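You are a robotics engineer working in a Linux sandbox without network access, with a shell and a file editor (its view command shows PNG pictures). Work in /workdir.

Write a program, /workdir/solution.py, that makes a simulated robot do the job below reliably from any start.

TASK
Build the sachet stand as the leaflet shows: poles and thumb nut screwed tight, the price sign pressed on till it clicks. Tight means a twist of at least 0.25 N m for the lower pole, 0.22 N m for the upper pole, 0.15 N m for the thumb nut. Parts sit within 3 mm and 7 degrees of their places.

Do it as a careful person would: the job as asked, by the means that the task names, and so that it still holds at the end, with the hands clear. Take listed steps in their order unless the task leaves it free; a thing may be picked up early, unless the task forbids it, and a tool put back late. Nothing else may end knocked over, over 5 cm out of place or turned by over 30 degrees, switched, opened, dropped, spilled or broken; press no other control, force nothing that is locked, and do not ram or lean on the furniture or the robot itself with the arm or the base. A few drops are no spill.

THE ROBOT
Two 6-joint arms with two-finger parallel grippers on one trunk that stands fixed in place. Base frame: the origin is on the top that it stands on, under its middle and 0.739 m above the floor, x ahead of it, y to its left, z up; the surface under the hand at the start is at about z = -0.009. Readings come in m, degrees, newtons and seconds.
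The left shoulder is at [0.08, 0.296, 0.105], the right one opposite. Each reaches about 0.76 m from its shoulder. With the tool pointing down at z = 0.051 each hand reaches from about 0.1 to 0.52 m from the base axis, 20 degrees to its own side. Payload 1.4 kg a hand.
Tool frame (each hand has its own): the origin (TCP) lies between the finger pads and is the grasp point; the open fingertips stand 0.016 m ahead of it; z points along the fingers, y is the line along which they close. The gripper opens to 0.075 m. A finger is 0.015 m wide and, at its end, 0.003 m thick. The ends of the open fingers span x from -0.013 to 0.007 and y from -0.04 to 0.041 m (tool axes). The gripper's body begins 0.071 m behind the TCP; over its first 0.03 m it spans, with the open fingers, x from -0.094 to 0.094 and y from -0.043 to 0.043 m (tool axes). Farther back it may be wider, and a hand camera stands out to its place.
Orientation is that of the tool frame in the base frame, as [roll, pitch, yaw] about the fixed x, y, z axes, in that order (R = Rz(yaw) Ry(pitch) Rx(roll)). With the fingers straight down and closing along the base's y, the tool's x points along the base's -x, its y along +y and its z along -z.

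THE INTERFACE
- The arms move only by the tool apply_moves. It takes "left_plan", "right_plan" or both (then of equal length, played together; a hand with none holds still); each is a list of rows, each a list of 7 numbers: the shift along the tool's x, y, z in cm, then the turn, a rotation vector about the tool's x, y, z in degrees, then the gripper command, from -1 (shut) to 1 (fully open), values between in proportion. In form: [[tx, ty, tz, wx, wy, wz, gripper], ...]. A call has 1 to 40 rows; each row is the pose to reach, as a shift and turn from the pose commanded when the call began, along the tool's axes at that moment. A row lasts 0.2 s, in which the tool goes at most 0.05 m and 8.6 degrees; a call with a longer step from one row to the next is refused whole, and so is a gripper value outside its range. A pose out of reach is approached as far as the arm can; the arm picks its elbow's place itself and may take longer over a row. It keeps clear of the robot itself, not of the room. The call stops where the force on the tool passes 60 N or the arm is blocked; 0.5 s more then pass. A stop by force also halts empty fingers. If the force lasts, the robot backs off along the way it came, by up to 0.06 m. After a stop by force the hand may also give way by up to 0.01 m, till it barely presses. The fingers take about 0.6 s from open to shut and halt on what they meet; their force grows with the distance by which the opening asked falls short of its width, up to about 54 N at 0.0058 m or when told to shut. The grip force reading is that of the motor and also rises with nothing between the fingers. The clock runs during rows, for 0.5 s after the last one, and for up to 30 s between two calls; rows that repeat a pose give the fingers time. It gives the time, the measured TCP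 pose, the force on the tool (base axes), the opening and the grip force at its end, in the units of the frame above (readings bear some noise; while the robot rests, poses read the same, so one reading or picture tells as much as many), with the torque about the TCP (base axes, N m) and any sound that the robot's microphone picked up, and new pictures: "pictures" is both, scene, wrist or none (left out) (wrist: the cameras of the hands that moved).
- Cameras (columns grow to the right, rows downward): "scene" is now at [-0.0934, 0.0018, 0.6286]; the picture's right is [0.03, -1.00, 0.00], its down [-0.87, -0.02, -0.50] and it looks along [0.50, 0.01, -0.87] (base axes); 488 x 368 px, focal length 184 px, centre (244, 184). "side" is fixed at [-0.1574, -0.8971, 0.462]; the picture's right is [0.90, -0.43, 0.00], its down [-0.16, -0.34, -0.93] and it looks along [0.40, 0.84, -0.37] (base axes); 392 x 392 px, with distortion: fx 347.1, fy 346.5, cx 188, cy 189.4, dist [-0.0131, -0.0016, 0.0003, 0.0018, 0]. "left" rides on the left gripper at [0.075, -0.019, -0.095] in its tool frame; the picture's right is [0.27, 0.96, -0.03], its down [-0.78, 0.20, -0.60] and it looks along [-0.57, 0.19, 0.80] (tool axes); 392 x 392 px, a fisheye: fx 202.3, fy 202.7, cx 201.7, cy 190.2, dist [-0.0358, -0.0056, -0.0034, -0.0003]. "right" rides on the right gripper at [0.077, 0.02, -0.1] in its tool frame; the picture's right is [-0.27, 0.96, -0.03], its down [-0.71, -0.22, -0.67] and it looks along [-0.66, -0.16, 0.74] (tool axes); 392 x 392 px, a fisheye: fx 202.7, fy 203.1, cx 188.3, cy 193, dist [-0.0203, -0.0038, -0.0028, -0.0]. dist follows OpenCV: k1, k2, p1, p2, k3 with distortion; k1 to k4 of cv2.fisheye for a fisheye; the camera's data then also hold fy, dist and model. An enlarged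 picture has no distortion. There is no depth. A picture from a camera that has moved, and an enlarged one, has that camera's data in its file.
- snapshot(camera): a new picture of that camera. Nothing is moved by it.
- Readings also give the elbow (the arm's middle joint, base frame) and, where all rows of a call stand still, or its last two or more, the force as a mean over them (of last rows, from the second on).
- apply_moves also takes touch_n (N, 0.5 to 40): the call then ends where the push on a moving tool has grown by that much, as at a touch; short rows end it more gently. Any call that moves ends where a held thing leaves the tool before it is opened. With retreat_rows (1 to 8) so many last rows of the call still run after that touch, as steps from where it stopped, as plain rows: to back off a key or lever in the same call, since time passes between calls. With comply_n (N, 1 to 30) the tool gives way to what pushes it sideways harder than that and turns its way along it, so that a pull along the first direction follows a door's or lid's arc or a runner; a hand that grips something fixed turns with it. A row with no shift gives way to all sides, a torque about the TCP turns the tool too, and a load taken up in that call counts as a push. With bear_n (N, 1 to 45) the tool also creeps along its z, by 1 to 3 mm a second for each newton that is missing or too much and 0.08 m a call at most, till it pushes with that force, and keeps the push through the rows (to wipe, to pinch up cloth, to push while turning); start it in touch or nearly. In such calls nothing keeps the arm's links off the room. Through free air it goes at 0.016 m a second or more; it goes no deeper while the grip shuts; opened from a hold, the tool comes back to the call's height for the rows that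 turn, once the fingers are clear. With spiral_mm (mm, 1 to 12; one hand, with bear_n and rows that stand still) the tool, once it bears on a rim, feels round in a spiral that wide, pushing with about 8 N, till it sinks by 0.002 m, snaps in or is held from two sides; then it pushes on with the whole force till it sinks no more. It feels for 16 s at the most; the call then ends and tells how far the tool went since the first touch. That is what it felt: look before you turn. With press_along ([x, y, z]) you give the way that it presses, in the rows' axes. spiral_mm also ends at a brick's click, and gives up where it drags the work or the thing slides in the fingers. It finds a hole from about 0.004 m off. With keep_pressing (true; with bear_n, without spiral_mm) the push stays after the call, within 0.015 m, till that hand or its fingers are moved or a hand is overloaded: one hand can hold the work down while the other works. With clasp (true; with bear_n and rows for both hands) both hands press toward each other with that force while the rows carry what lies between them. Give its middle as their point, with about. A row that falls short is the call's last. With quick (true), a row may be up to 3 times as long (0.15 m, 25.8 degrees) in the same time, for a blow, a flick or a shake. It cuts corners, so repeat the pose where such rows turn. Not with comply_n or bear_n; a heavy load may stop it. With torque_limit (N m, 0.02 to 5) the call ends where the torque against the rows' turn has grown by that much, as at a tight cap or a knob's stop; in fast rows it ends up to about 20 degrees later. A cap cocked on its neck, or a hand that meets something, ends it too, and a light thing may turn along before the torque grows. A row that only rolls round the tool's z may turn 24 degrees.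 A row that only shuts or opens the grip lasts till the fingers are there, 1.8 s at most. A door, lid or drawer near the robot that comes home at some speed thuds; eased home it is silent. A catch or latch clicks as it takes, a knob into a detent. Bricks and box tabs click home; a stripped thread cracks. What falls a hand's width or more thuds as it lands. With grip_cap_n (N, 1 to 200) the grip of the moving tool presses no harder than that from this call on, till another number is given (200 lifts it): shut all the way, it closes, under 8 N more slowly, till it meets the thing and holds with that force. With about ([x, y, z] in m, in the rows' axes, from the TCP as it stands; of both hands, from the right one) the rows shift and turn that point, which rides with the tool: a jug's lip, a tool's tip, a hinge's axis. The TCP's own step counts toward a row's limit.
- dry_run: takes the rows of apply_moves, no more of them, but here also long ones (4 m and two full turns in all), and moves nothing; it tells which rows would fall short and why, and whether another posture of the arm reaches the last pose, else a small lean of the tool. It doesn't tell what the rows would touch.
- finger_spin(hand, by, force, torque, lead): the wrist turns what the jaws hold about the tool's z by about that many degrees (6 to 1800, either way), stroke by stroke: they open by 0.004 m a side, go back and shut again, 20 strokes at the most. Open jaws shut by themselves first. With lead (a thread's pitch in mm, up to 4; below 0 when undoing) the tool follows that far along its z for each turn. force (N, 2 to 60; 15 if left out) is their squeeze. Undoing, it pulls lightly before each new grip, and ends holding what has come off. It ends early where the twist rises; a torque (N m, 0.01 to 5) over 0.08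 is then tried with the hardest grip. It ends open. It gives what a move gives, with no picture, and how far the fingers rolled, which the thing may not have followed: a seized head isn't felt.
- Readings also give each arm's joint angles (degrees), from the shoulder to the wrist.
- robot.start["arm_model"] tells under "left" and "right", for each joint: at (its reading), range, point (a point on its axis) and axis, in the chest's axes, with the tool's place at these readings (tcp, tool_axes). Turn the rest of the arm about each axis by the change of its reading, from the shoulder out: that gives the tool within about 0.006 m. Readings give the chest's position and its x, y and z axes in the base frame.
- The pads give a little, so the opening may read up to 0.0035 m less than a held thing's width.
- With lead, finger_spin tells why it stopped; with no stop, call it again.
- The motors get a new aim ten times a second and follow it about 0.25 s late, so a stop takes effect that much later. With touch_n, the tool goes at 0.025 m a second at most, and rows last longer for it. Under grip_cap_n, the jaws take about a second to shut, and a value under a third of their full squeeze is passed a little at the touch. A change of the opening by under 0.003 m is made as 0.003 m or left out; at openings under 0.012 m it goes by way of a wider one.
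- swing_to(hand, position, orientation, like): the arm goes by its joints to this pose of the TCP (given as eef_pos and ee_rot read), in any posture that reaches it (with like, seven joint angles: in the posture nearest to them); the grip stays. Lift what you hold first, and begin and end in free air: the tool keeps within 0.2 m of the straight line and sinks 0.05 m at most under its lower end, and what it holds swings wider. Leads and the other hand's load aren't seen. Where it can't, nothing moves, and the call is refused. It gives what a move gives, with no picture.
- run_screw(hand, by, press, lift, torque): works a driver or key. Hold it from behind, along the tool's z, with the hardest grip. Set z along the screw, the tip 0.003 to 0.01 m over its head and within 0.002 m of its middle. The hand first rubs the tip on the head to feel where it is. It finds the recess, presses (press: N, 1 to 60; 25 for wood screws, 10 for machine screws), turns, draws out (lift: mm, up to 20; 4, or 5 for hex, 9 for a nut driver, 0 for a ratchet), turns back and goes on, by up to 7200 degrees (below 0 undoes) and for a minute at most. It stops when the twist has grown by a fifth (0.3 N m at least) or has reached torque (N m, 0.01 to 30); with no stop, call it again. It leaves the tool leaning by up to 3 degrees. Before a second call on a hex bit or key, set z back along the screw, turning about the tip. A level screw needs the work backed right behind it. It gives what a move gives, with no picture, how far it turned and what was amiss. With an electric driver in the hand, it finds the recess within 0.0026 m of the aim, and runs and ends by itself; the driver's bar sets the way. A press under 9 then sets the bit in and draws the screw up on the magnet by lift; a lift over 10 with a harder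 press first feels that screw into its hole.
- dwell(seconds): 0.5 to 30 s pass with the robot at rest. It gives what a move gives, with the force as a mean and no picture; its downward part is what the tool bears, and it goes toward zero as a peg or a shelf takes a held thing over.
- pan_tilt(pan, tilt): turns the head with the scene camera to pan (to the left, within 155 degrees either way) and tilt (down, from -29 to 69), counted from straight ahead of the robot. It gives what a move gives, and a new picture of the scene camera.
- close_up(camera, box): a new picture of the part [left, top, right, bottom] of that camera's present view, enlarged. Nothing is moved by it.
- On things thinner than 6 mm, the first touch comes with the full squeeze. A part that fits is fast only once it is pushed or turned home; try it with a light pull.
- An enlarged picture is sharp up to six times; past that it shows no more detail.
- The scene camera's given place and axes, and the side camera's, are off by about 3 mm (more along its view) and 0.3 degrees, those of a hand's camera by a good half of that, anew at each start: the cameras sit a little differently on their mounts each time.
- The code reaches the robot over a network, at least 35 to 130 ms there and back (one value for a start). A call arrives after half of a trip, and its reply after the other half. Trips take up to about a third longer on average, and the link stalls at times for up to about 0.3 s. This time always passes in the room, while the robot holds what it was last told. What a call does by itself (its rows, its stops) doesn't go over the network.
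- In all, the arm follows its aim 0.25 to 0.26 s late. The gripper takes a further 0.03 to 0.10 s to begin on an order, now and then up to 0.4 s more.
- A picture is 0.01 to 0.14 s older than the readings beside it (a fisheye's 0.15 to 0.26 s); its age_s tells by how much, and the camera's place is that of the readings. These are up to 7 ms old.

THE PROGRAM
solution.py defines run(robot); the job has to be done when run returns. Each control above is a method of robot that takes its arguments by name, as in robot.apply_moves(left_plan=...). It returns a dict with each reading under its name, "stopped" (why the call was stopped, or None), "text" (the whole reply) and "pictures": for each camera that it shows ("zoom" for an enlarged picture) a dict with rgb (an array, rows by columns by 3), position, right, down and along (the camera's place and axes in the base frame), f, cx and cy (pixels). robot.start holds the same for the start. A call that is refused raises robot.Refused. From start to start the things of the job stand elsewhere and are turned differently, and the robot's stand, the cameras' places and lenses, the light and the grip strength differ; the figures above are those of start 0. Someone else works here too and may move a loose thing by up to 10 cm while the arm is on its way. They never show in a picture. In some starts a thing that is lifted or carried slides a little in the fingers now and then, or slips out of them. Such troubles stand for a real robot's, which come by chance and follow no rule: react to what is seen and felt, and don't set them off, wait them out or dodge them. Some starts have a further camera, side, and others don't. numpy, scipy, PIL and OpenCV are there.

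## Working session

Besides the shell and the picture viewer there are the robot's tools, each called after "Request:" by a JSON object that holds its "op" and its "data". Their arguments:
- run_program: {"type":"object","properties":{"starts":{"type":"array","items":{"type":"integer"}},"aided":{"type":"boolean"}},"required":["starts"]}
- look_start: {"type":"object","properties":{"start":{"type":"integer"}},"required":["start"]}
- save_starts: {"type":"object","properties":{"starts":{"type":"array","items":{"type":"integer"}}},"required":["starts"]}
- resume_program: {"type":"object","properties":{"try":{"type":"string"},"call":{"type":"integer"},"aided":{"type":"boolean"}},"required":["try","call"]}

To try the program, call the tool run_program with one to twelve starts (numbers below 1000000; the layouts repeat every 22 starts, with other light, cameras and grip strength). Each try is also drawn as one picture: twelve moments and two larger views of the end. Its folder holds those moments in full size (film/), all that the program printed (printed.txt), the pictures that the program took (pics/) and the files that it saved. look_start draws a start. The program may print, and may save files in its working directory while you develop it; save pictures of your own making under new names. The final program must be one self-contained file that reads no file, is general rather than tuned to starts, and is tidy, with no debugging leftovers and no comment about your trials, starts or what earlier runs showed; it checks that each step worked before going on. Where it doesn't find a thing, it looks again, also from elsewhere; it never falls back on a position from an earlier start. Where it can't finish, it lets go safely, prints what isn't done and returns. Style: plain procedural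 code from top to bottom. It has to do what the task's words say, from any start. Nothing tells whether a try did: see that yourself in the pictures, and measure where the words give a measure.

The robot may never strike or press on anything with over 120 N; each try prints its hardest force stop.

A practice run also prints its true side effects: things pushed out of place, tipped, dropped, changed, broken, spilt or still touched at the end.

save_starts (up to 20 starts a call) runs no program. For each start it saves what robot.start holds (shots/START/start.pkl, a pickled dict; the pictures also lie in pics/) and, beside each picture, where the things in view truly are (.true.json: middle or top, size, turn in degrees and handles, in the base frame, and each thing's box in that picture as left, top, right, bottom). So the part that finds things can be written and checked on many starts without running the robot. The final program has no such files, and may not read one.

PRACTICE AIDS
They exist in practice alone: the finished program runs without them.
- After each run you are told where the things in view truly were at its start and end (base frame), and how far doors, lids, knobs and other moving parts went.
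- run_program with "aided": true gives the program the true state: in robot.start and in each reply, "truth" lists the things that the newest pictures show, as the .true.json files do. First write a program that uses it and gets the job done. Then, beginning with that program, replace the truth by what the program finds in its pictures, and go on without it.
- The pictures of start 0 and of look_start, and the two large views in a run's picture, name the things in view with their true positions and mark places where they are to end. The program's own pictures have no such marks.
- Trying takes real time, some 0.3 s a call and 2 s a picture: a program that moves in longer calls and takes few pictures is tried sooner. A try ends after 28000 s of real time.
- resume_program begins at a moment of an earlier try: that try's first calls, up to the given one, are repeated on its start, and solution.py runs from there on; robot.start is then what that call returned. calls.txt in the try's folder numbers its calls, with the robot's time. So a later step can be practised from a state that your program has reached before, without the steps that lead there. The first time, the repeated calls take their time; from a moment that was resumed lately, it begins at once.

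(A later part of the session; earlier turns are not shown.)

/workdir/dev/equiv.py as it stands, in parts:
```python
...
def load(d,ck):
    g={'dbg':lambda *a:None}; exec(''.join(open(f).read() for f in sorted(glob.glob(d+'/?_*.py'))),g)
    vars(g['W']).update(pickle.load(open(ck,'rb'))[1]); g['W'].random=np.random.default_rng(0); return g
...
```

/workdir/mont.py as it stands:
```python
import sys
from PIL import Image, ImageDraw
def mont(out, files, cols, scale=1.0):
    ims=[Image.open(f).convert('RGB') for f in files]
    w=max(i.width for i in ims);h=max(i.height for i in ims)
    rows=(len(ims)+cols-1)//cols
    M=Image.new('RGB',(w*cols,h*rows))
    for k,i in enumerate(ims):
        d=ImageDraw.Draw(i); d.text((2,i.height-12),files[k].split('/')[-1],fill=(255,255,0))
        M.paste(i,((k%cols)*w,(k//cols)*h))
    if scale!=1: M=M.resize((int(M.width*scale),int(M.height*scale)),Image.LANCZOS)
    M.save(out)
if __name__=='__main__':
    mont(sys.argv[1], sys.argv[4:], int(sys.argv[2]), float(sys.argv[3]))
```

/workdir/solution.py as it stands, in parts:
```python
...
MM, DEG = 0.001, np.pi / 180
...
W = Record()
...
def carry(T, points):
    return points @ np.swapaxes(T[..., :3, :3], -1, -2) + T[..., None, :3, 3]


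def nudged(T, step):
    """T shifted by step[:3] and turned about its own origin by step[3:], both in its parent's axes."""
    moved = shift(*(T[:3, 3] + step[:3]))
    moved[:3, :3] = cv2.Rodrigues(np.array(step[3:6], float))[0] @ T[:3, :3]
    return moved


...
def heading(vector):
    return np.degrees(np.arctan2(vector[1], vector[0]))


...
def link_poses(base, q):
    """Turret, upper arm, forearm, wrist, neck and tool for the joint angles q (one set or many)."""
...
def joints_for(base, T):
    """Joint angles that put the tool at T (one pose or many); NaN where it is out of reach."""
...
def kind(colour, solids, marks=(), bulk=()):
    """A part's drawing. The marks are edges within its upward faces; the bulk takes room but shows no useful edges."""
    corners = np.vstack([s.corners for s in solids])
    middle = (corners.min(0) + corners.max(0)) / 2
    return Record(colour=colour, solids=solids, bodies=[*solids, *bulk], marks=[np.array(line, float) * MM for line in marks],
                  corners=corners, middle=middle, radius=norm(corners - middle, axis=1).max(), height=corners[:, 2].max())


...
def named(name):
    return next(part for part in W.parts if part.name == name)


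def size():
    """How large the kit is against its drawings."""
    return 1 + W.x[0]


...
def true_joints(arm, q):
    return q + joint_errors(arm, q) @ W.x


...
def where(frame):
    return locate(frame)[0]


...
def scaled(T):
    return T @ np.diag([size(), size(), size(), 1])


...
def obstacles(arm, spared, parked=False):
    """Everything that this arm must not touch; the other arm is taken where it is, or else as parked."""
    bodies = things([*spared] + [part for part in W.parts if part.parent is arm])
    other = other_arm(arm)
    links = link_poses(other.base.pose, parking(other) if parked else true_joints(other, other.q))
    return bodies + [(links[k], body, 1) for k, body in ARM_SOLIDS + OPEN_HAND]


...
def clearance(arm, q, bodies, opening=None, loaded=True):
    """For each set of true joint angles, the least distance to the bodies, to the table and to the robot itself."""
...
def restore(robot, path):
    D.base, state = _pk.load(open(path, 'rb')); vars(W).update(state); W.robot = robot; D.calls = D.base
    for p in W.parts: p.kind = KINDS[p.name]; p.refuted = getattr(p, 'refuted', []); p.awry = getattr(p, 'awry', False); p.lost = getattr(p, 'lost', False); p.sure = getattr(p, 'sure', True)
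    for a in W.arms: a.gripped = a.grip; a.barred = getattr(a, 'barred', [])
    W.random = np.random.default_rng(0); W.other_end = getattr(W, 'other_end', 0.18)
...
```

View /workdir/tmp/m.png

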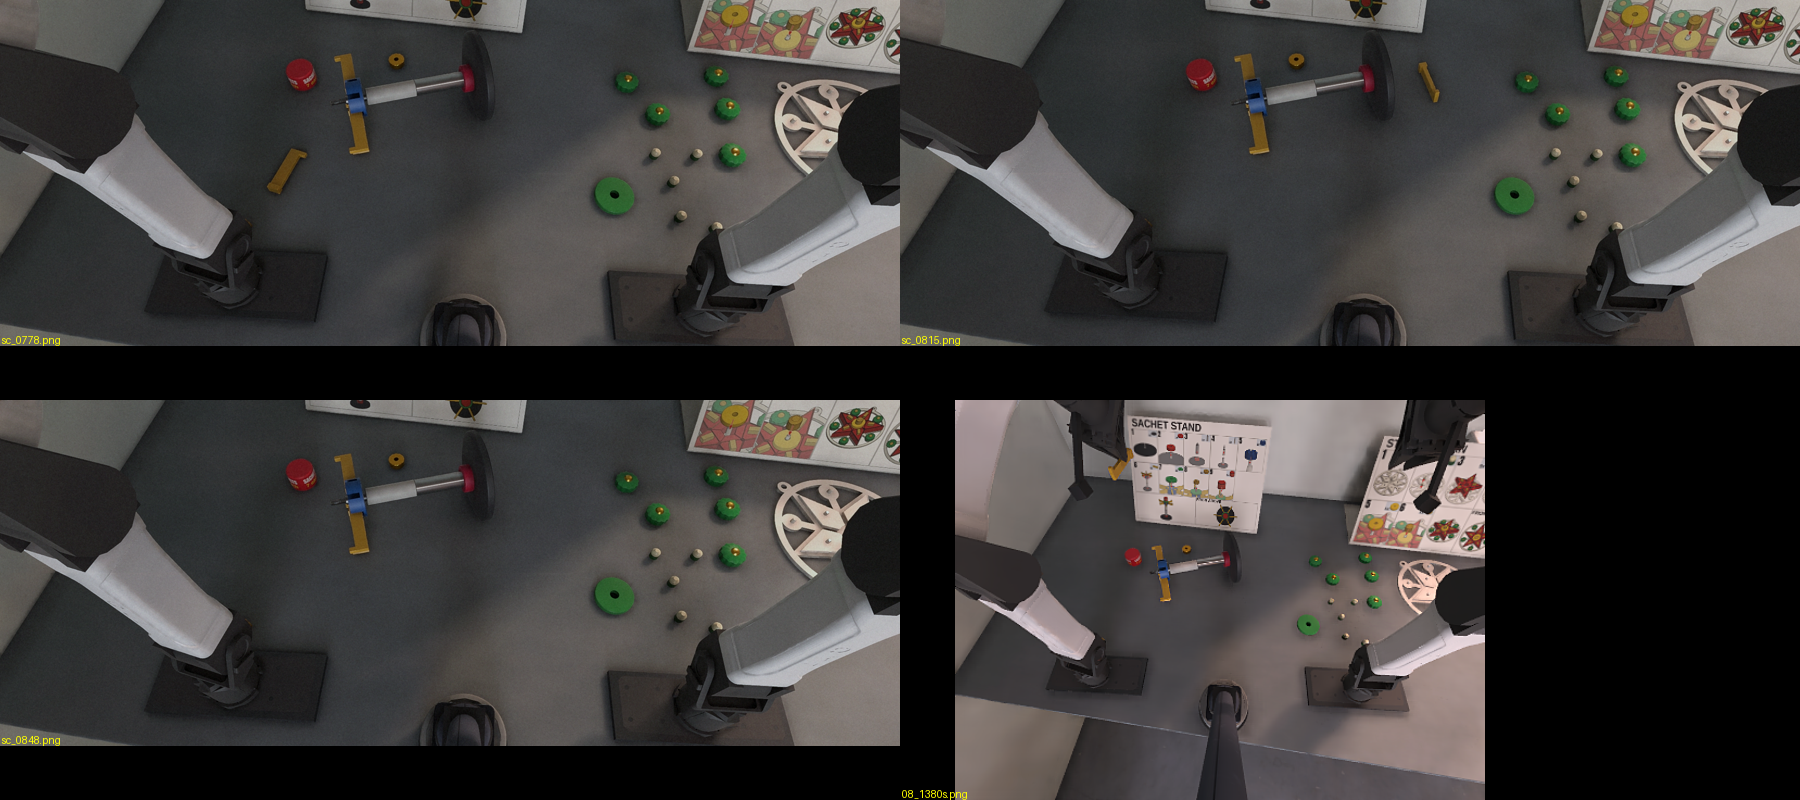

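```bash
cd /workdir && ./dv 044_start195 722 760 '.' 210; ls runs/044_start195 | grep -E 'fit_07(4|5)' | tr '\n' ' '
```

```text
[722] fit left hub sup .64 sh .56 sur 1 mm [.4 .1 .1] deg [-.3 .1 .1]
[723] fit scene upper pole sup .77 sh .42 sur 0 mm [.2 -0. 1.7] deg [-.4 -4.5 -7.6]
[724] fit scene hub sup .63 sh .83 sur 2 mm [.3 .5 -.6] deg [-0. .5 -.3]
[725] fit scene hook sup .74 sh .43 sur 3 mm [-.5 .5 1.1] deg [.1 -1.3 .6]
[726] mv l 6} t 1217.3 [.3454,.0954,.2352] F [2.4,-1.5,1.5] M [.05,.0,.07] w .006 52.3
[727] fit left hook sup .72 sh .65 sur 1 mm [-.3 -.6 .9] deg [.1 -.3 .2]
[728] fit left hub sup .62 sh .48 sur 1 mm [-.2 -.1 -.3] deg [-.2 .1 0.]
[729] fit scene upper pole sup .75 sh .43 sur 0 mm [.1 -.2 .1] deg [-0. -.1 -.1]
[730] fit scene hub sup .62 sh .79 sur 1 mm [.1 0. .1] deg [0. .3 -.1]
[731] fit scene hook sup .64 sh .43 sur 2 mm [-.1 -.1 -0.] deg [.3 -.1 .2]
[732] mv l 5} t 1219.5 [.3456,.0953,.2284] F [2.3,-1.2,2.4] M [.03,-.03,-.01] w .006 52.2
[733] fit left hook sup .74 sh .65 sur 0 mm [-.2 -.6 .6] deg [.3 -.2 .1]
[734] mv l 5} t 1221.2 [.3451,.0955,.2211] F [2.7,-.8,2.0] M [.0,-.01,-.07] w .006 52.3
[734] HOOK down [-.44 .85 -2.97 -5.78 -7.89 -.51]
[735] mv l 40} t 1229.8 [.3445,.0953,.2204] F [2.8,-1.3,.7] M [.04,-.03,.02] w .006 52.2
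[736] fit left hook sup .77 sh .64 sur 0 mm [-.2 .5 .3] deg [-.6 -.2 -.1]
[737] fit left hub sup .59 sh .30 sur 2 mm [-.9 .3 -.2] deg [-.3 .2 -.1]
[738] fit scene hub sup .60 sh .74 sur 2 mm [-.6 .1 .1] deg [0. .2 -.3]
[738] HOOK wiggled [-.29 -.06 -3.88 -5.84 -8.09 -.94]
[739] mv l 25} t 1235.8 [.3469,.1014,.2145] F [2.3,-.4,1.5] M [.06,-.02,.0] w .006 52.2
[739] HOOK level [-.21 -.07 -6.02 -.44 -.35 -.17]
[740] mv l 13} t 1238.9 [.3478,.0995,.2101] F [-2.9,1.7,-2.0] M [.01,-.07,-.05] w .006 51.8
[740] HOOK deeper [-2.71 -.64 -10.03 -.21 .65 -.17]
[741] mv l 13} t 1242.3 [.3478,.1024,.2042] F [1.5,-3.1,.9] M [-.01,-.02,.0] w .006 51.8
[741] HOOK deeper [-.28 -.72 -15.8 -.14 .24 .17]
[742] mv l 13} t 1245.5 [.3477,.1023,.2021] F [2.3,-1.2,2.4] M [-.02,.03,.01] w .006 51.9
[742] HOOK deeper [-.41 -.82 -17.92 -.51 .55 .11]
[743] fit left hook sup .79 sh .63 sur 0 mm [-0. .6 .1] deg [-.5 -0. -.1]
[744] mv l 17} t 1249.6 [.3069,.0691,.2078] F [.0,2.2,-1.4] M [-.06,.02,-.05] w .006 52.0
[745] mv l 2} t 1250.5 [.3069,.0694,.2079] F [.6,-.4,.1] M [.0,-.01,.0] w .006 51.6
[746] mv l 2} t 1251.7 [.3072,.0697,.2078] F [-.3,-1.2,.5] M [-.01,-.02,.02] w .012 .1
[747] mv l 2} t 1252.8 [.3071,.0696,.2079] F [1.0,.1,1.2] M [.01,-.02,.06] w .0251 .1
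[748] mv l 8} t 1255.0 [.2855,.0787,.2409] F [.2,.2,-1.2] M [-.04,-.02,-.02] w .0251 .0
[749] fit left upper pole sup .76 sh .43 sur 2 mm [.8 .5 .8] deg [.6 -9.3 3.]
[750] fit left hub sup .65 sh .56 sur 9 mm [-.5 .3 1.6] deg [-1.5 -.3 -1.2]
[751] fit scene hub sup .66 sh .30 sur 2 mm [.2 -.4 -.1] deg [-.1 0. -.2]
[752] fit left hook sup .76 sh .72 sur 5 mm [.3 .1 .2] deg [-2.4 -.5 .1]
[753] fit scene hook sup .92 sh .45 sur 1 mm [.1 -.1 0.] deg [.2 .8 -.6]
[753] STEP 4 True
[753] PLAN hook left -.97 [.23 .15 -0. 1.]
[754] fit scene hook sup .84 sh 1.00 sur 1 mm [-.8 .1 2.] deg [.4 -.3 .3]
[755] mv l 17} t 1259.8 [.3188,.2707,.0948] F [.2,13.0,27.1] M [-2.17,-1.66,.74] w .0238 .0
[755] MISS 7.0 3
[756] swing_to {'hand': 'left','position': [.32,.27,.09],'orientation': [175.2,7.1,169.5]} t 1260.7 [.3245,.2745,.1024] F [.4,2.2,6.6] M [-.47,-.41,.04] w .0248 .0
[757] fit left hook sup .85 sh 1.00 sur 21 mm [-2.4 -1.3 0.] deg [-.3 .1 .6]
[758] mv l 14} t 1264.1 [.2632,.266,.0319] F [.5,-.5,4.3] M [-.11,.02,-.02] w .0251 .5 stops so far: 1,the hardest at 84 N stopped in row 14 (left hand): the force on the tool passed its limit at 84 N (the read
[759] swing_to {'hand': 'left','position': [.26,.27,.03],'orientation': [177.9,-10.2,165.0]} t 1264.9 [.2635,.2683,.0323] F [.9,-.8,3.2] M [-.03,-.06,.0] w .0251 .0 stops so far: 1,the hardest at 84 N
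[760] fit left hook sup .69 sh .76 sur 197 mm [-1.9 -6.8 -3.6] deg [-.3 -.4 1.1]
fit_0743_313.jpg fit_0749_314.jpg fit_0750_315.jpg fit_0751_316.jpg fit_0752_317.jpg fit_0753_318.jpg fit_0754_319.jpg fit_0757_320.jpg 
```

```bash
cd /workdir && cat > tmp/t195.py <<'E'
import sys, pickle
sys.path.insert(0,'/workdir')
import solution as S
from solution import *
restore(None,'/workdir/runs/044_start195/ck_0753.pkl')
print('foot',where(named('foot'))[:3,3], 'size', size())
for p in W.parts:
    if p.name=='hook':
        print(p.found, getattr(p.parent,'name',None), np.round(where(p)[:3,3],3), round(heading(where(p)[:,0])), np.round(carry(scaled(where(p)),np.array([[0.067,0,0.0265]]))*1000))
ev=pickle.load(open('/workdir/runs/044_start195/events.pkl','rb'))
arm=W.arms[0]; print(arm.name, arm.q, arm.opening, arm.grip)
e=[e for e in ev if e[0]=='move' and e[1]==755][0]
rows=np.array(e[5]['left_plan'])
bodies=obstacles(arm,())
for r in rows:
    T=arm.aim@nudged(np.eye(4),np.r_[r[:3]/100,r[3:6]*DEG])
    q=joints_for(arm.nominal,T); qt=true_joints(arm,q)
    print(np.round(link_poses(arm.base.pose,qt)[5][:3,3]*1000), q.round(0), np.round(np.array(clearance(arm,qt,bodies)).ravel()*1000))
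E
python tmp/t195.py; grep -E 'CMP|size' runs/044_start195/dbg.txt | head -20; python mont.py tmp/m.png 4 1 runs/044_start195/fit_07{49,50,51,52,53,54,57,60}_*.jpg
```

```text
foot [ 0.35  0.06 -0.01] size 0.9760107044932511
True None [ 0.2   0.28 -0.01] -14 [[265. 259.  21.]]
True hub [0.33 0.07 0.17] 158 [[269.  93. 196.]]
True hub [0.33 0.05 0.17] -142 [[281.   9. 199.]]
True hub [0.35 0.04 0.17] -81 [[361. -22. 201.]]
True hub [0.37 0.05 0.18] -21 [[428.  31. 200.]]
True None [ 0.14  0.37 -0.01] -95 [[134. 307.  21.]]
left [-50.25 -11.46  93.99  60.19  16.6   21.75] 0.0251 -0.3247992711815204
[284.  87. 254.] [-51.  -9.  86.  66.  17.  22.] [ 46. 121. 150.]
[284.  87. 273.] [-51.  -7.  80.  70.  17.  22.] [ 64. 122. 147.]
[290. 103. 241.] [-47.  -6.  84.  70.  15.  19.] [ 32. 122. 136.]
[296. 117. 220.] [-44.  -4.  87.  70.  13.  17.] [ 20. 122. 128.]
[305. 128. 201.] [-40.  -3.  90.  69.  12.  15.] [ 26. 122. 124.]
[307. 144. 181.] [-37.  -2.  93.  69.  11.  13.] [ 32. 122. 116.]
[307. 160. 162.] [-34.  -1.  96.  69.   9.  11.] [ 33. 122. 108.]
[304. 177. 144.] [-31.   0.  99.  69.   8.   9.] [ 35. 122.  99.]
[300. 193. 127.] [-28.   2. 102.  69.   7.   7.] [ 32. 115.  91.]
[294. 209. 111.] [-25.   3. 105.  69.   6.   5.] [42. 99. 82.]
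[285. 224.  97.] [-21.   4. 107.  69.   4.   2.] [59. 85. 72.]
[275. 238.  84.] [-18.   5. 110.  69.   3.   0.] [48. 72. 62.]
[263. 252.  72.] [-15.   6. 113.  69.   2.  -2.] [35. 60. 53.]
[250. 263.  61.] [-12.   8. 116.  69.   0.  -4.] [28. 49. 44.]
[250. 263.  61.] [-12.   8. 116.  69.   0.  -4.] [28. 49. 44.]
[250. 263.  61.] [-12.   8. 116.  69.   0.  -4.] [28. 49. 44.]
[250. 263.  61.] [-12.   8. 116.  69.   0.  -4.] [28. 49. 44.]
[151] size 0.9760583223734899 table -0.006840975101243626
```

View /workdir/tmp/m.png

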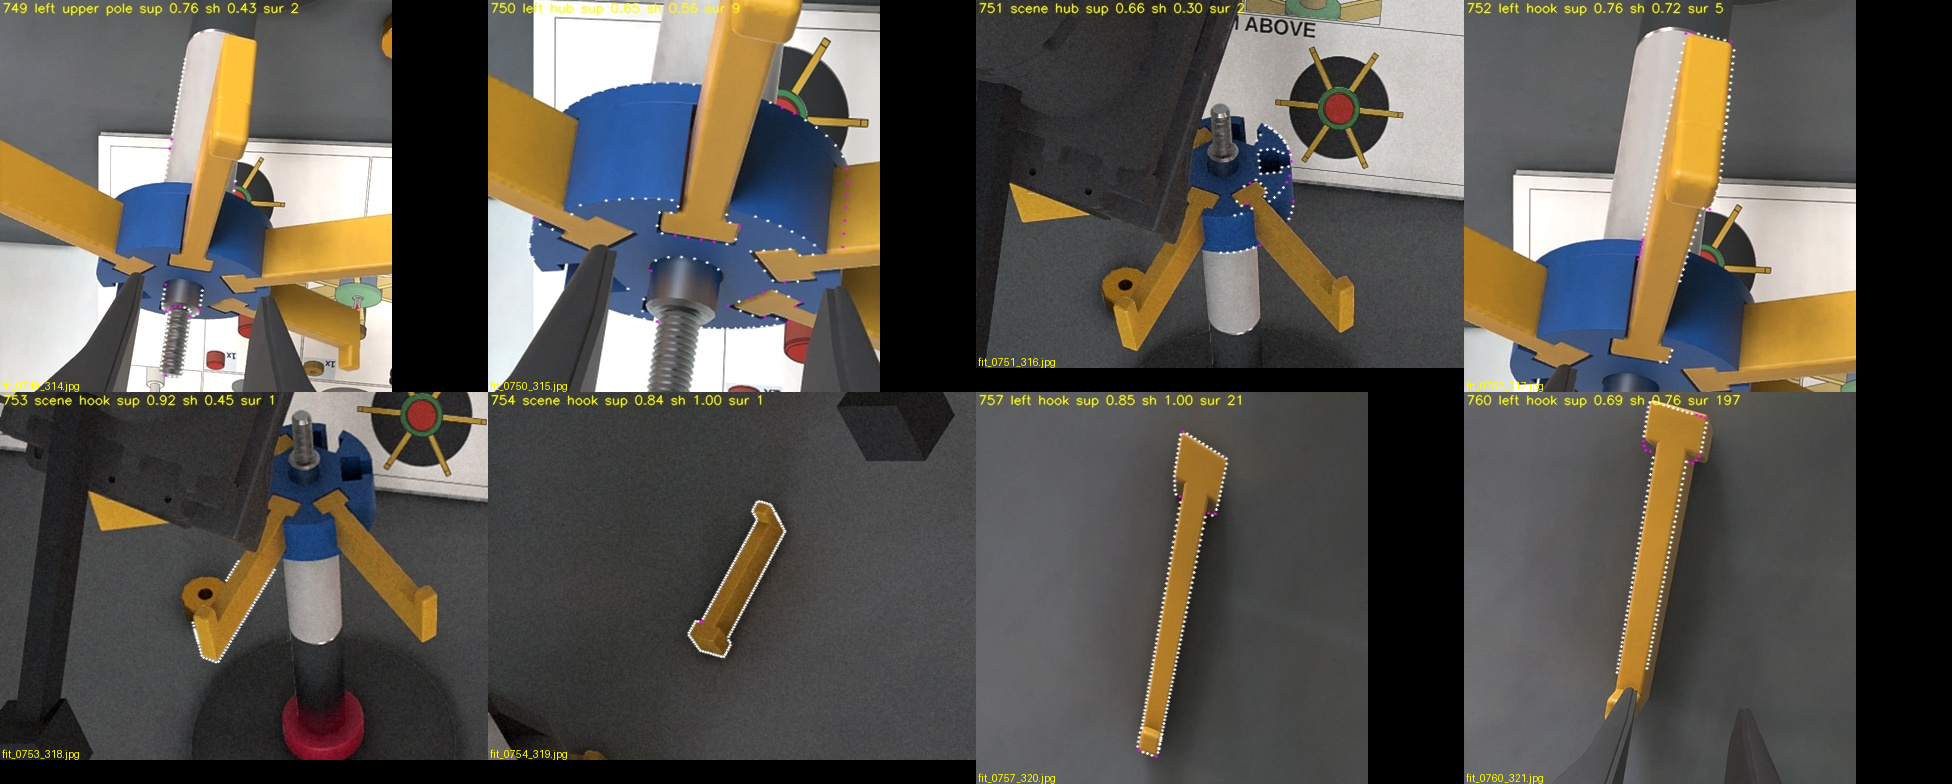

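```bash
cd /workdir && ./dv 044_start195 500 722 'scene hub|STEP|PLAN|MISS|SEARCH' 150; cat > tmp/t195.py <<'E'
import sys, pickle
sys.path.insert(0,'/workdir')
import solution as S
from solution import *
for n in ('0557','0622','0709','0753'):
    restore(None,f'/workdir/runs/044_start195/ck_{n}.pkl')
    print(n,[round(heading(where(p)[:,0])) for p in W.parts if p.name=='hook' and p.parent is named('hub')], round(heading(where(named('hub'))[:,0])))
E
python tmp/t195.py
```

```text
[502] STEP hub True
[502] PLAN hook left -.81 False
[504] MISS .6 3
[513] fit scene hub sup .70 sh .93 sur 2 mm [-.4 .5 .6] deg [-.6 .3 -.2]
[514] MISS .4 3
[518] fit scene hub sup .68 sh .92 sur 1 mm [-.1 .1 .1] deg [-.3 .1 -0.]
[524] fit scene hub sup .68 sh .85 sur 1 mm [-.1 0. .1] deg [-.3 0. 0.]
[532] fit scene hub sup .67 sh .78 sur 4 mm [.8 -.3 -.1] deg [-.3 -0. .2]
[538] fit scene hub sup .69 sh .80 sur 1 mm [.5 .3 .3] deg [-.3 0. -.1]
[543] fit scene hub sup .70 sh .80 sur 2 mm [-.5 -.3 1.] deg [-.4 .3 -.2]
[555] fit scene hub sup .70 sh .31 sur 1 mm [.2 .1 .1] deg [0. .2 -.1]
[557] STEP 1 True
[557] PLAN hook left -1.0 [.33 .18 -.01 1.]
[561] MISS .9 3
[569] MISS .4 3
[578] PLAN hook left -.81 False
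[580] MISS .5 3
[589] fit scene hub sup .64 sh .90 sur 1 mm [.2 .2 -.9] deg [.2 .7 -0.]
[590] MISS .3 3
[594] fit scene hub sup .65 sh .85 sur 0 mm [0. -.1 .1] deg [-.1 .2 0.]
[600] fit scene hub sup .65 sh .81 sur 1 mm [.1 0. .1] deg [-.1 .2 .1]
[608] fit scene hub sup .63 sh .78 sur 6 mm [-.3 -0. .2] deg [-1.1 .5 1.2]
[620] fit scene hub sup .63 sh .35 sur 1 mm [-.2 .2 .4] deg [-.6 .3 .6]
[622] STEP 2 True
[622] PLAN hook left -1.0 [.13 -.05 -.01 1.]
[625] MISS .6 3
[634] MISS .9 3
[643] PLAN hook left -.81 False
[646] MISS .4 3
[655] MISS 1.6 3
[660] fit scene hub sup .57 sh .82 sur 2 mm [-.6 -.5 -.1] deg [.1 -0. -.1]
[666] fit scene hub sup .59 sh .79 sur 0 mm [-0. -.1 .1] deg [-.1 .1 .2]
[674] fit scene hub sup .63 sh .74 sur 9 mm [.3 .4 .4] deg [-1.1 .4 1.4]
[680] fit scene hub sup .61 sh .73 sur 2 mm [.1 .3 .4] deg [-.6 -.2 .2]
[685] fit scene hub sup .61 sh .73 sur 0 mm [-0. .1 -.2] deg [-.1 0. .1]
[691] fit scene hub sup .63 sh .78 sur 1 mm [-.3 -.3 1.3] deg [-.4 .1 .1]
[696] fit scene hub sup .62 sh .76 sur 5 mm [-.8 .1 .5] deg [-.7 -.7 .2]
[707] fit scene hub sup .70 sh .40 sur 1 mm [0. .2 .2] deg [-0. .2 -0.]
[709] STEP 3 True
[709] PLAN hook left -.81 False
[712] MISS .5 3
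[720] MISS .2 3
0557 [161] -139
0622 [157, -142] -83
0709 [159, -140, -80] -21
0753 [158, -142, -81, -21] 38
```

```bash
cd /workdir && cat src/d_vision.py
```

```text
# ---------------------------------------------------------------- seeing

NEEDED = {"steel": 0.3, "white": 0.3, "blue": 0.38, "red": 0.36}


def balance(rgb, least):
    """Gains that make the typical pixel grey, of those whose weakest channel has at least this share of the strongest."""
    grey = rgb[::4, ::4].reshape(-1, 3).astype(np.float32)
    grey = grey[(grey.min(1) > least * grey.max(1)) & (grey.mean(1) > 42) & (grey.max(1) < 240)]
    return np.median(grey.mean(1, keepdims=True) / grey, axis=0) if len(grey) > 100 else np.ones(3, np.float32)


def developed(camera, picture):
    """An enlarged picture without the colour casts of its camera and of the light. A clipped channel counts as the brightest."""
    rgb = picture["rgb"] * balance(camera.lens["rgb"], 0.1)
    rgb *= balance(rgb, 0.68)
    rgb += (rgb.max(2, keepdims=True) - rgb) * np.clip(picture["rgb"] / np.float32(12) - 20, 0, 1)
    return Record(camera=camera, rgb=rgb, f=picture["f"], centre=np.array([picture["cx"], picture["cy"]]) - 0.5, slopes={})


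def pixels_of(view, points):
    return view.centre + view.f * points[:, :2] / np.maximum(points[:, 2:], 0.01)


def rays_of(view, pixels):
    return np.c_[(pixels - view.centre) / view.f, np.ones(len(pixels))]


def lens_pixels(camera, points):
    """Where points, given in a camera's axes, lie in its whole picture."""
    lens, flat = camera.lens, np.maximum(np.hypot(points[:, 0], points[:, 1]), 1e-9)
    angle = np.minimum(np.arctan2(flat, points[:, 2]), 1.45)
    if lens.get("model") == "fisheye":
        out = angle * (1 + sum(k * angle ** (2 * n + 2) for n, k in enumerate(lens["dist"])))
    else:
        out = np.tan(angle)
    return [lens["cx"], lens["cy"]] + lens["f"] * points[:, :2] * (out / flat)[:, None]


def hue_of(colour):
    return HUES.get(colour, colour)


def tint(rgb, colour):
    """How strongly each pixel has the colour, from 0 to about 1, whatever its brightness. Brass is white where it glints."""
    hue, saturation, value = cv2.split(cv2.cvtColor(rgb, cv2.COLOR_RGB2HSV))
    middle, width = HUES[colour]
    level = saturation * value / (value + 25) * np.clip((width - np.abs(wrapped(hue - middle))) / 8, 0, 1)
    return np.maximum(level, np.clip((value - 215) / 45, 0, 0.7)) if colour == "brass" else level


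def slopes(view, colour, shrink):
    """Downhill gradient of a colour's tint, or else of the brightness without its soft shades, in the picture made smaller."""
    key = colour if colour in HUES else "grey", shrink
    if key not in view.slopes:
        rgb = cv2.resize(view.rgb, None, fx=1 / shrink, fy=1 / shrink, interpolation=cv2.INTER_AREA)
        rgb = cv2.GaussianBlur(rgb, (0, 0), 0.9)
        level = tint(rgb, colour) if colour in HUES else np.log(rgb.mean(2) + 25)
        slope = np.dstack([cv2.Sobel(level, -1, 1, 0), cv2.Sobel(level, -1, 0, 1)]) / -8
        if colour not in HUES:
            soft = cv2.GaussianBlur(slope, (0, 0), 3)
            slope -= np.clip(soft, np.minimum(slope, 0), np.maximum(slope, 0))
        view.slopes[key] = slope
    return view.slopes[key]


def response(view, edges, pixels, shrink):
    """Slope across each edge at its pixels (edges x tries x 2), and how much that looks like the edge (0 to 1)."""
    at = ((pixels + 0.5) / shrink - 0.5).astype(np.float32)
    slope = cv2.remap(slopes(view, edges.colour, shrink), at, None, cv2.INTER_LINEAR)
    if edges.mark.any():
        slope[edges.mark] = cv2.remap(slopes(view, "grey", shrink), at[edges.mark], None, cv2.INTER_LINEAR)
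    across = slope[..., 0] * edges.normal[:, :1] + slope[..., 1] * edges.normal[:, 1:]
    falling, rising = {"white": (1, 0.5), "steel": (1, 1)}.get(edges.colour, (1, 0))
    weight = np.where(edges.mark[:, None], 1, np.where(across > 0, falling, rising)).astype(np.float32)
    floor = np.where(edges.mark | (edges.colour not in HUES), 0.005, 0.03).astype(np.float32)[:, None]
    return np.abs(across) * weight, weight * (across ** 2 / (slope[..., 0] ** 2 + slope[..., 1] ** 2 + floor ** 2)) ** 1.5


def scaled(T):
    return T @ np.diag([size(), size(), size(), 1])


def entry_depth(planes, rays):
    """Depth at which each ray from the origin enters a convex body; infinite where it misses."""
    slope = rays @ planes[:, :3].T
    depth = -planes[:, 3] / np.where(slope == 0, 1e-12, slope)
    enters, leaves = np.where(slope < 0, depth, 0).max(1), np.where(slope >= 0, depth, np.inf).min(1)
    return np.where(enters < leaves, enters, np.inf)


def blockers(camera, spared):
    """The arms and the known parts, as (pose, bodies, colour)."""
    bodies = [(scaled(where(part)), part.kind.bodies, part.kind.colour) for part in W.parts if part.found and part is not spared]
    for arm in W.arms:
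        links = link_poses(arm.base.pose, true_joints(arm, arm.q))
        bodies.append((links[5], hand_solids(round(arm.opening / MM), 1.5 if camera is arm.camera else 3), None))
        bodies += [(links[k], [body], None) for k, body in ARM_SOLIDS if k < 2 or camera is not arm.camera]
    return bodies


def screens(camera, part, seen_at):
    """What could hide the part from the camera: (planes in the camera's axes, whether it has the part's colour)."""
    eye = inverse(where(camera))
    middle = carry(seen_at, part.kind.middle[None])[0]
    half = 1.5 * part.kind.radius * norm(middle) / middle[2] ** 2
    found = []
    for T, solids, colour in blockers(camera, part):
        for body in solids:
            corners = carry(eye @ T, body.corners)
            off = corners[:, :2] / np.maximum(corners[:, 2:], 0.001) - middle[:2] / middle[2]
            if (off.min(0) < half).all() and (off.max(0) > -half).all():
                found.append((body.planes @ inverse(eye @ T), hue_of(colour) == hue_of(part.kind.colour)))
    return found


def outline(view, shape, T, hiding, count):
    """About so many points on the visible edges of a shape that has the pose T in the camera's axes."""
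    X, lines, owners = scaled(T), [], []
    for k, body in enumerate(shape.solids):
        corners = carry(X, body.corners)
        hull = cv2.convexHull(pixels_of(view, corners).astype(np.float32), returnPoints=False)[:, 0]
        lines.append(corners[np.r_[hull, hull[0]]])
        owners += [k] * len(hull)
    if T[:3, 2] @ carry(X, np.array([[0, 0, shape.height]]))[0] < -0.25 * norm(T[:3, 3]):
        lines += [carry(X, mark) for mark in shape.marks]
        owners += [-1] * sum(len(mark) - 1 for mark in shape.marks)
    starts, ends = np.vstack([line[:-1] for line in lines]), np.vstack([line[1:] for line in lines])
    along = pixels_of(view, ends) - pixels_of(view, starts)
    length = norm(along, axis=1) + 1e-9
    marks = np.interp((np.arange(count) + 0.5) / count * length.sum(), np.r_[0, length.cumsum()], np.arange(len(length) + 1))
    k = marks.astype(int)
    points = starts[k] + (marks - k)[:, None] * (ends[k] - starts[k])
    normal, owner = along[k] @ [[0, -1], [1, 0]] / length[k, None], np.array(owners)[k]
    pixels = pixels_of(view, points)
    beside = rays_of(view, pixels + normal * (0.3 * MM * view.f / points[:, 2:]))
    own = np.ones(count, bool)
    for k, body in enumerate(shape.solids):
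        depth = entry_depth(body.planes @ inverse(X), beside)
        alike = (owner >= 0) & (shape.colour in HUES)
        own &= (owner == k) | np.where(alike, np.isinf(depth), depth > points[:, 2] - 1.5 * MM)
    shown = own & ((pixels > 3) & (pixels < np.array(view.rgb.shape[1::-1]) - 4)).all(1)
    for planes, alike in hiding:
        depth = entry_depth(planes, beside)
        shown &= np.isinf(depth) if alike else depth > points[:, 2] - 1.5 * MM
    return Record(points=points[shown], pixels=pixels[shown], normal=normal[shown].astype(np.float32),
                  mark=owner[shown] < 0, colour=shape.colour, share=shown.sum() / max(own.sum(), 1), whole=own.sum())


def best_shift(view, edges, covariance):
    """The shift in the picture, within three standard deviations, that lays the edges best on it, and its score."""
    reach = 3 * np.sqrt(np.diag(covariance))
    shrink = int(np.clip(reach.max() / 20, 1, max(1, np.ptp(edges.pixels, axis=0).max() / 25)))
    steps = [np.arange(-n, n + 1) * 1.5 * shrink for n in np.minimum(reach / (1.5 * shrink), 60).astype(int)]
    shifts = np.stack(np.meshgrid(*steps), -1).reshape(-1, 2)
    distance = ((shifts @ inverse(covariance)) * shifts).sum(1)
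    shifts, distance = shifts[distance <= 9], distance[distance <= 9]
    score = response(view, edges, edges.pixels[:, None] + shifts, shrink)[1].mean(0) * (1 - 0.015 * distance)
    return shifts[score.argmax()], score.max()


def edge_rates(view, edges, origin):
    """Pixels by which each edge moves outward per nudge of its part, per change of size and per bloom of the outline."""
    points, normal = edges.points, edges.normal
    push = np.c_[normal, -(normal * points[:, :2]).sum(1) / points[:, 2]] * view.f / points[:, 2:]
    return np.c_[push, np.cross(points - origin, push), (push * (points - origin)).sum(1) / size(), ~edges.mark]


def fit_edges(view, shape, T, covariance, hiding, window):
    """Pull a shape from the pose T onto the picture's edges, held by the covariance of its pose and size."""
    sizes, axes = np.linalg.eigh(block_diag(covariance, 0.7 ** 2))
    root, step, offsets = axes * np.sqrt(np.maximum(sizes, 0)), np.zeros(8), np.arange(-9, 10)
    for width in (window, max(window / 2, 2.5), 2.5, 1.5):
        pose, shrink, taken = nudged(T, step), max(1, round(width / 3)), np.r_[step[:6], 0, 0]
        edges = outline(view, shape, pose, hiding, 200)
        if len(edges.points) < 12:
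            return None
        rates = edge_rates(view, edges, pose[:3, 3])
        tries = (rates @ (step - taken))[:, None] + offsets * shrink
        slope, like = response(view, edges, edges.pixels[:, None] + edges.normal[:, None] * tries[..., None], shrink)
        before, here, after = slope[:, :-2], slope[:, 1:-1], slope[:, 2:]
        like = like[:, 1:-1] * ((here >= before) & (here > after)) * np.sqrt(here / (slope.max(1, keepdims=True) + 1e-6))
        peaks = tries[:, 1:-1] + shrink * np.clip((after - before) / np.maximum(4 * here - 2 * before - 2 * after, 1e-6), -1, 1)
        for narrow in (1, 0.8, 0.65, 0.5):
            weights = like * np.exp(-0.5 * ((peaks - (rates @ (step - taken))[:, None]) / (width * narrow)) ** 2)
            misfit, weight = peaks[np.arange(len(peaks)), weights.argmax(1)], weights.max(1)
            noise = np.hypot(0.4, 0.1 * MM * view.f / edges.points[:, 2].mean()) * np.sqrt(edges.whole / 16)
            A = rates @ root * np.sqrt(weight)[:, None] / noise
            step = root @ np.linalg.solve(A.T @ A + np.eye(8), A.T @ ((misfit + rates @ taken) * np.sqrt(weight) / noise))
    rows = np.c_[rates[:, [7]], rates[:, :7], misfit + rates[:, :6] @ (taken - step)[:6]] * np.sqrt(weight)[:, None] / noise
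    rows = np.linalg.qr(np.r_[rows, np.eye(9)[:1] / 0.7], mode="r")[1:8, 1:]
    return Record(pose=nudged(T, step), rates=rows[:, :7], misfit=rows[:, 7], support=weight.mean(), share=edges.share,
                  edges=edges, weight=weight, found=edges.pixels + edges.normal * misfit[:, None])


def with_size(H):
    return np.r_[H, np.eye(1, len(W.x))]


def match(view, part, play, draws=0):
    """Fit a part that may have moved by its play, from its estimated pose and so many others near that."""
    T, H = relation(part, view.camera)
    H = with_size(H)
    covariance = 2 * H @ W.P @ H.T + H[:, part.slot] @ slack(part, play) @ H[:, part.slot].T
    covariance += np.diag(np.r_[spread(0.3, 0.3), 0] ** 2)
    middle = carry(scaled(T), part.kind.middle[None])
    if middle[0, 2] < 0.03:
        return None
    hiding = screens(view.camera, part, T)
    cross = Record(points=np.repeat(middle, 2, 0), normal=np.eye(2), mark=np.ones(2, bool))
    rates = edge_rates(view, cross, T[:3, 3])[:, :7]
    scatter = rates @ covariance @ rates.T + np.eye(2)
    gain = covariance @ rates.T @ inverse(scatter)
    steps = np.random.default_rng(0).multivariate_normal(np.zeros(7), covariance, draws + 1, check_valid="ignore")
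    steps[0], starts = 0, []
    for step in steps - steps @ rates.T @ gain.T:
        edges = outline(view, part.kind, nudged(T, step), hiding, 90)
        if len(edges.points) >= 8:
            moved, score = best_shift(view, edges, scatter)
            starts.append((score * edges.share ** 0.3, nudged(T, step + gain @ moved)))
    starts.sort(key=lambda start: -start[0])
    window = np.clip(np.sqrt(scatter.trace()) / 2, 3, 9)
    fits = [fit_edges(view, part.kind, pose, covariance, hiding, window) for _, pose in starts[:3]]
    fits.append(fit_edges(view, part.kind, T, covariance, hiding, 2.5))
    return max(filter(None, fits), key=lambda fit: fit.support * fit.share ** 0.3, default=None)


def measurement(camera, part, fit):
    """A fit as rows for the Kalman filter."""
    T, H = relation(part, camera)
    blur = fit.rates[:, :6] * spread(0.1 + 0.3 * norm(T[:3, 3]), 0.25)
    if part.kind.colour not in HUES:
        blur = np.c_[2 * blur, fit.rates[:, :3] @ carry(T, part.kind.middle[None])[0] * 0.02]
    whiten = inverse(np.linalg.cholesky(np.eye(7) + blur @ blur.T))
    return whiten @ fit.rates @ with_size(H), whiten @ (fit.misfit + fit.rates[:, :6] @ gap(T, fit.pose))


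def judge(view, part, play=None, draws=0):
    """Measure a part in a picture. True if it is there, False if it is not, None if the picture can't tell."""
    play = part.play if play is None else play
    fit = match(view, part, play, draws)
    if fit is None or fit.share < 0.25:
        return None
    mirrors_cover = part.name == "nut" and part.parent is named("foot")
    if fit.support < (0.28 if mirrors_cover else NEEDED.get(part.kind.colour, 0.45)):
        return False
    H, misfit = measurement(view.camera, part, fit)
    if surprise(H, misfit) > 22:
        before = W.P.copy()
        loosen(part, play)
        if surprise(H, misfit) > 45:
            W.P = before
            return False
    absorb(H, misfit)
    return True


def close_up(camera, points, margin):
    """An enlarged picture round points given in the camera's axes, or None if they are out of its view."""
    if np.median(points[:, 2] / norm(points, axis=1)) < 0.5:
        return None
    pixels, whole = lens_pixels(camera, points), np.array(camera.lens["rgb"].shape[1::-1])
    border = margin * camera.lens["f"] / norm(points.mean(0))
    middle, half = (pixels.min(0) + pixels.max(0)) / 2, np.maximum(np.ptp(pixels, axis=0) / 2 + border, whole / 12)
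    if (middle < 0).any() or (middle > whole).any():
        return None
    box = np.r_[np.maximum(middle - half, 0), np.minimum(middle + half, whole)].astype(int).tolist()
    return developed(camera, W.robot.close_up(camera=camera.name, box=box)["pictures"]["zoom"])


def in_sight(camera, part):
    """The share of a part's edges that nothing known hides from the camera."""
    T = relation(part, camera)[0]
    middle = carry(scaled(T), part.kind.middle[None])[0]
    if middle[2] < 0.5 * norm(middle):
        return 0
    blank = Record(f=200, centre=np.array([350, 350]), rgb=np.empty((700, 700, 0)))
    return outline(blank, part.kind, T, screens(camera, part, T), 60).share


def look(camera, part, play=None, draws=0):
    """Take a picture of a part and measure it; the answer is that of judge."""
    if in_sight(camera, part) < 0.25:
        return None
    margin = 3 * MM + 2.5 * max(doubt(part, camera)[:2].max(), (part.play if play is None else play)[:3].max())
    view = close_up(camera, carry(scaled(relation(part, camera)[0]), part.kind.corners), margin)
    return view and judge(view, part, play, draws)
```

```bash
cd /workdir && ./dv 044_start195 617 664 '.' 170; ls runs/044_start195 | grep -E 'fit_06(2|3|4|5|60)' | tr '\n' ' '; cat > tmp/t195.py <<'E'
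import sys, pickle
sys.path.insert(0,'/workdir')
import solution as S
from solution import *
restore(None,'/workdir/runs/044_start195/ck_0622.pkl')
ev=[e for e in pickle.load(open('/workdir/runs/044_start195/events.pkl','rb')) if e[0]=='move']
arm=W.arms[0]
hooks=[p for p in W.parts if p.parent is named('hub')]
bodies=[(where(p),b,size()) for p in hooks for b in p.kind.bodies]
for a,e in zip(ev,ev[1:]):
  if 622<e[1]<660 and 'left_plan' in e[5]:
    rows=np.array(e[5]['left_plan']); out=[]
    for r in rows:
        T=a[3]['left']@nudged(np.eye(4),np.r_[r[:3]/100,r[3:6]*DEG])
        q=joints_for(arm.nominal,T); qt=true_joints(arm,q)
        out.append(round(clearance(arm,qt,bodies)[0][0]*1000))
    print(e[1],out)
E
python tmp/t195.py
```

```text
[617] mv l 8} t 1080.9 [.2851,.0801,.2368] F [.9,.4,-1.2] M [-.03,-.05,-.04] w .0251 .1
[618] fit left upper pole sup .69 sh .60 sur 2 mm [1.2 -.4 -.4] deg [.1 .5 .2]
[619] fit left hub sup .68 sh .54 sur 12 mm [-.4 .9 1.] deg [-1.7 -.3 1.4]
[620] fit scene hub sup .63 sh .35 sur 1 mm [-.2 .2 .4] deg [-.6 .3 .6]
[621] fit left hook sup .75 sh .78 sur 9 mm [-.1 0. 2.] deg [-3.2 .2 1.3]
[622] fit scene hook sup .91 sh .39 sur 2 mm [0. .1 0.] deg [.5 .9 -.3]
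[622] STEP 2 True
[622] PLAN hook left -1.0 [.13 -.05 -.01 1.]
[623] fit scene hook sup .85 sh 1.00 sur 0 mm [-0. 0. -0.] deg [0. -.1 -0.]
[624] fit scene hook sup .80 sh 1.00 sur 0 mm [0. .1 -0.] deg [-0. 0. .1]
[625] mv l 17} t 1085.8 [.1861,.1834,.0645] F [.9,-1.2,.7] M [.03,.03,-.01] w .0251 .2
[625] MISS .6 3
[626] fit left hook sup .69 sh 1.00 sur 9 mm [.1 .8 .8] deg [-.4 .5 .5]
[627] mv l 6} t 1087.7 [.1866,.1851,.0318] F [.3,-1.2,.8] M [.01,.04,-.04] w .0251 .1
[628] fit left hook sup .66 sh 1.00 sur 9 mm [1.1 -.3 .2] deg [-.6 .3 .2]
[629] mv l 5} t 1089.3 [.1856,.184,.0126] F [-.4,.8,1.9] M [-.03,.05,-.02] w .0251 .1
[630] mv l 2} t 1090.3 [.1878,.1848,.0125] F [-2.0,.8,-.4] M [.02,.05,.0] w .0251 .1
[631] mv l 2} t 1091.5 [.188,.1847,.0126] F [-.3,-.5,.1] M [-.01,.06,.05] w .0063 52.0
[632] mv l 7} t 1093.5 [.1892,.184,.0487] F [.0,.3,-1.6] M [-.02,-.01,.0] w .0062 52.1
[633] fit left hook sup .87 sh .58 sur 2 mm [-.9 1.2 -.4] deg [.1 .6 -.1]
[634] mv l 28} t 1099.8 [.1597,-.027,.0447] F [1.3,1.0,.1] M [-.02,.0,-.02] w .0062 52.1
[634] MISS .9 3
[635] fit left hook sup .85 sh .57 sur 1 mm [-.1 .6 -.7] deg [-.8 -.3 -.2]
[636] fit scene hook sup .86 sh .28 sur 1 mm [.3 .1 -.3] deg [.1 .1 .2]
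[637] mv l 4} t 1101.5 [.1629,-.0299,.0213] F [.6,.4,1.9] M [.01,.04,.0] w .0062 52.0
[638] mv l 5} t 1103.0 [.1621,-.0316,.0173] F [.1,.1,2.6] M [.0,.1,.01] w .0062 52.6
[639] mv l 2} t 1104.0 [.1626,-.0316,.0177] F [1.1,-1.0,.3] M [-.01,.02,-.03] w .0062 52.2
[640] mv l 2} t 1105.1 [.1627,-.0316,.0177] F [.4,-.3,.8] M [.0,-.02,-.02] w .0122 .1
[641] mv l 2} t 1106.3 [.1627,-.0316,.0177] F [.0,.0,.1] M [-.02,-.03,-.02] w .0252 .0
[642] mv l 9} t 1108.6 [.1645,-.0317,.068] F [.0,.5,-1.3] M [-.04,-.01,-.01] w .0252 .1
[643] fit left hook sup .74 sh 1.00 sur 2 mm [.7 .6 -.2] deg [.3 -.3 -.1]
[643] PLAN hook left -.81 False
[644] fit scene hook sup .81 sh .79 sur 2 mm [-.2 -.2 .9] deg [-.4 .5 .2]
[645] mv l 30} t 1115.5 [.144,-.0202,.0674] F [.9,-.9,.1] M [.03,-.01,.06] w .0252 .0
[646] mv l 11} t 1118.3 [.1508,-.0493,.0719] F [.4,-1.8,.0] M [.05,-.05,.04] w .0252 .0
[646] MISS .4 3
[647] fit left hook sup .64 sh 1.00 sur 3 mm [.6 .6 .3] deg [-.5 .3 -.3]
[648] mv l 6} t 1120.1 [.1483,-.0489,.0407] F [.7,-.5,.4] M [.01,.0,-.03] w .0252 .0
[649] fit left hook sup .65 sh 1.00 sur 2 mm [-.2 -0. .2] deg [-.2 .3 0.]
[650] mv l 5} t 1121.8 [.1477,-.0483,.0212] F [.2,-.4,.5] M [-.03,.0,-.04] w .0252 .0
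[651] mv l 2} t 1122.9 [.1478,-.0486,.0211] F [-.4,.7,3.7] M [-.01,.03,-.03] w .006 51.8
[652] mv l 7} t 1124.9 [.1496,-.0487,.0564] F [-.2,.4,-2.3] M [.01,.03,-.02] w .006 52.4
[653] fit left hook sup .73 sh .62 sur 3 mm [-.3 1.1 1.3] deg [-1.5 .3 .1]
[654] mv l 40} t 1133.8 [.3548,.1122,.3151] F [-1.0,1.0,-1.8] M [.01,.0,.02] w .006 52.1
[655] mv l 7} t 1135.8 [.3428,.1018,.2342] F [-1.9,.6,-3.1] M [.0,-.03,.03] w .006 52.1
[655] MISS 1.6 3
[656] swing_to {'hand': 'left','position': [.34,.1,.23],'orientation': [169.3,27.6,90.9]} t 1136.5 [.343,.1026,.2345] F [-.6,.6,.1] M [.0,.0,.02] w .006 52.1
[657] fit left hook sup .74 sh .63 sur 1 mm [-.1 -.9 -0.] deg [.9 0. .3]
[658] fit left hub sup .61 sh .36 sur 5 mm [-1.7 .8 .7] deg [.1 -.7 .7]
[659] fit scene upper pole sup .72 sh .42 sur 1 mm [-.8 -.3 1.7] deg [-.6 4.9 8.2]
[660] fit scene hub sup .57 sh .82 sur 2 mm [-.6 -.5 -.1] deg [.1 -0. -.1]
[661] fit scene hook sup .81 sh .41 sur 2 mm [-.5 -0. .1] deg [.3 -.2 .2]
[662] mv l 5} t 1138.6 [.3463,.0942,.2349] F [2.2,-1.3,2.1] M [.05,.04,.01] w .006 51.9
[663] fit left hook sup .76 sh .62 sur 1 mm [-.3 .4 .8] deg [-.7 -.3 0.]
[664] fit left hub sup .63 sh .47 sur 3 mm [.9 -.5 -.5] deg [.4 .2 .1]
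fit_0620_243.jpg fit_0621_244.jpg fit_0622_245.jpg fit_0623_246.jpg fit_0624_247.jpg fit_0626_248.jpg fit_0628_249.jpg fit_0633_250.jpg fit_0635_251.jpg fit_0636_252.jpg fit_0643_253.jpg fit_0644_254.jpg fit_0647_255.jpg fit_0649_256.jpg fit_0653_257.jpg fit_0657_258.jpg fit_0658_259.jpg fit_0659_260.jpg fit_0660_261.jpg 625 [16, 31, 6, -2, -7, -4, 0, 0, 1, 9, 22, 25, 26, 33, 33, 33, 33]
627 [24, 18, 12, 6, 6, 6]
629 [37, 35, 34, 32, 32]
630 [36, 36]
631 [31, 31]
632 [33, 33, 35, 37, 40, 40, 40]
634 [33, 48, 48, 52, 60, 61, 66, 80, 103, 129, 92, 71, 53, 43, 39, 35, 27, 23, 23, 30, 23, 24, 29, 26, 27, 27, 27, 27]
637 [36, 34, 33, 33]
638 [28, 28, 28, 28, 28]
639 [27, 27]
640 [29, 29]
641 [27, 27]
642 [26, 26, 28, 27, 22, 17, 13, 13, 13]
645 [28, 28, 28, 28, 30, 30, 30, 30, 30, 30, 31, 31, 31, 31, 31, 31, 31, 31, 31, 32, 32, 32, 32, 32, 32, 32, 32, 32, 33, 33]
646 [12, 11, 11, 12, 14, 13, 12, 12, 12, 12, 12]
648 [34, 34, 35, 37, 37, 37]
650 [39, 38, 37, 35, 35]
651 [32, 32]
652 [33, 34, 33, 34, 36, 36, 36]
654 [40, 46, 55, 65, 76, 87, 78, 60, 45, 33, 27, 15, 5, 3, 10, 23, 39, 56, 73, 91, 109, 126, 144, 145, 145, 145, 145, 145, 145, 145, 145, 145, 145, 145, 145, 127, 105, 84, 65, 46]
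655 [37, 42, 48, 52, 52, 52, 52]
```

```bash
cd /workdir && sed -i "s/T=a\[3\]/T=e[3]/" tmp/t195.py && python tmp/t195.py;  python mont.py tmp/m.png 4 1 runs/044_start195/fit_06{20,22,24,36,44,58,59,60}_*.jpg
```

```text
625 [50, 75, 46, 30, 16, 15, 18, 21, 25, 27, 30, 41, 45, 43, 43, 43, 43]
627 [37, 36, 35, 35, 35, 35]
629 [31, 31, 31, 31, 31]
630 [31, 31]
631 [31, 31]
632 [33, 33, 35, 37, 40, 40, 40]
634 [55, 53, 58, 63, 64, 67, 83, 106, 132, 145, 126, 106, 85, 69, 61, 59, 56, 47, 46, 47, 29, 21, 18, 29, 28, 28, 28, 28]
637 [27, 28, 28, 28]
638 [29, 29, 29, 29, 29]
639 [27, 27]
640 [27, 27]
641 [27, 27]
642 [26, 26, 28, 27, 22, 17, 13, 13, 13]
645 [20, 22, 24, 27, 33, 36, 37, 39, 39, 39, 39, 40, 40, 40, 40, 40, 40, 40, 40, 40, 40, 40, 40, 40, 40, 40, 40, 40, 40, 40]
646 [40, 40, 40, 40, 40, 41, 41, 41, 41, 41, 41]
648 [33, 33, 32, 32, 32, 32]
650 [32, 33, 33, 34, 34]
651 [34, 34]
652 [33, 34, 33, 34, 36, 36, 36]
654 [49, 50, 52, 59, 70, 84, 61, 48, 38, 34, 33, 32, 37, 47, 59, 72, 88, 104, 120, 137, 145, 145, 145, 145, 145, 145, 145, 145, 145, 145, 145, 145, 145, 145, 145, 145, 145, 135, 115, 95]
655 [76, 58, 42, 28, 28, 28, 28]
```

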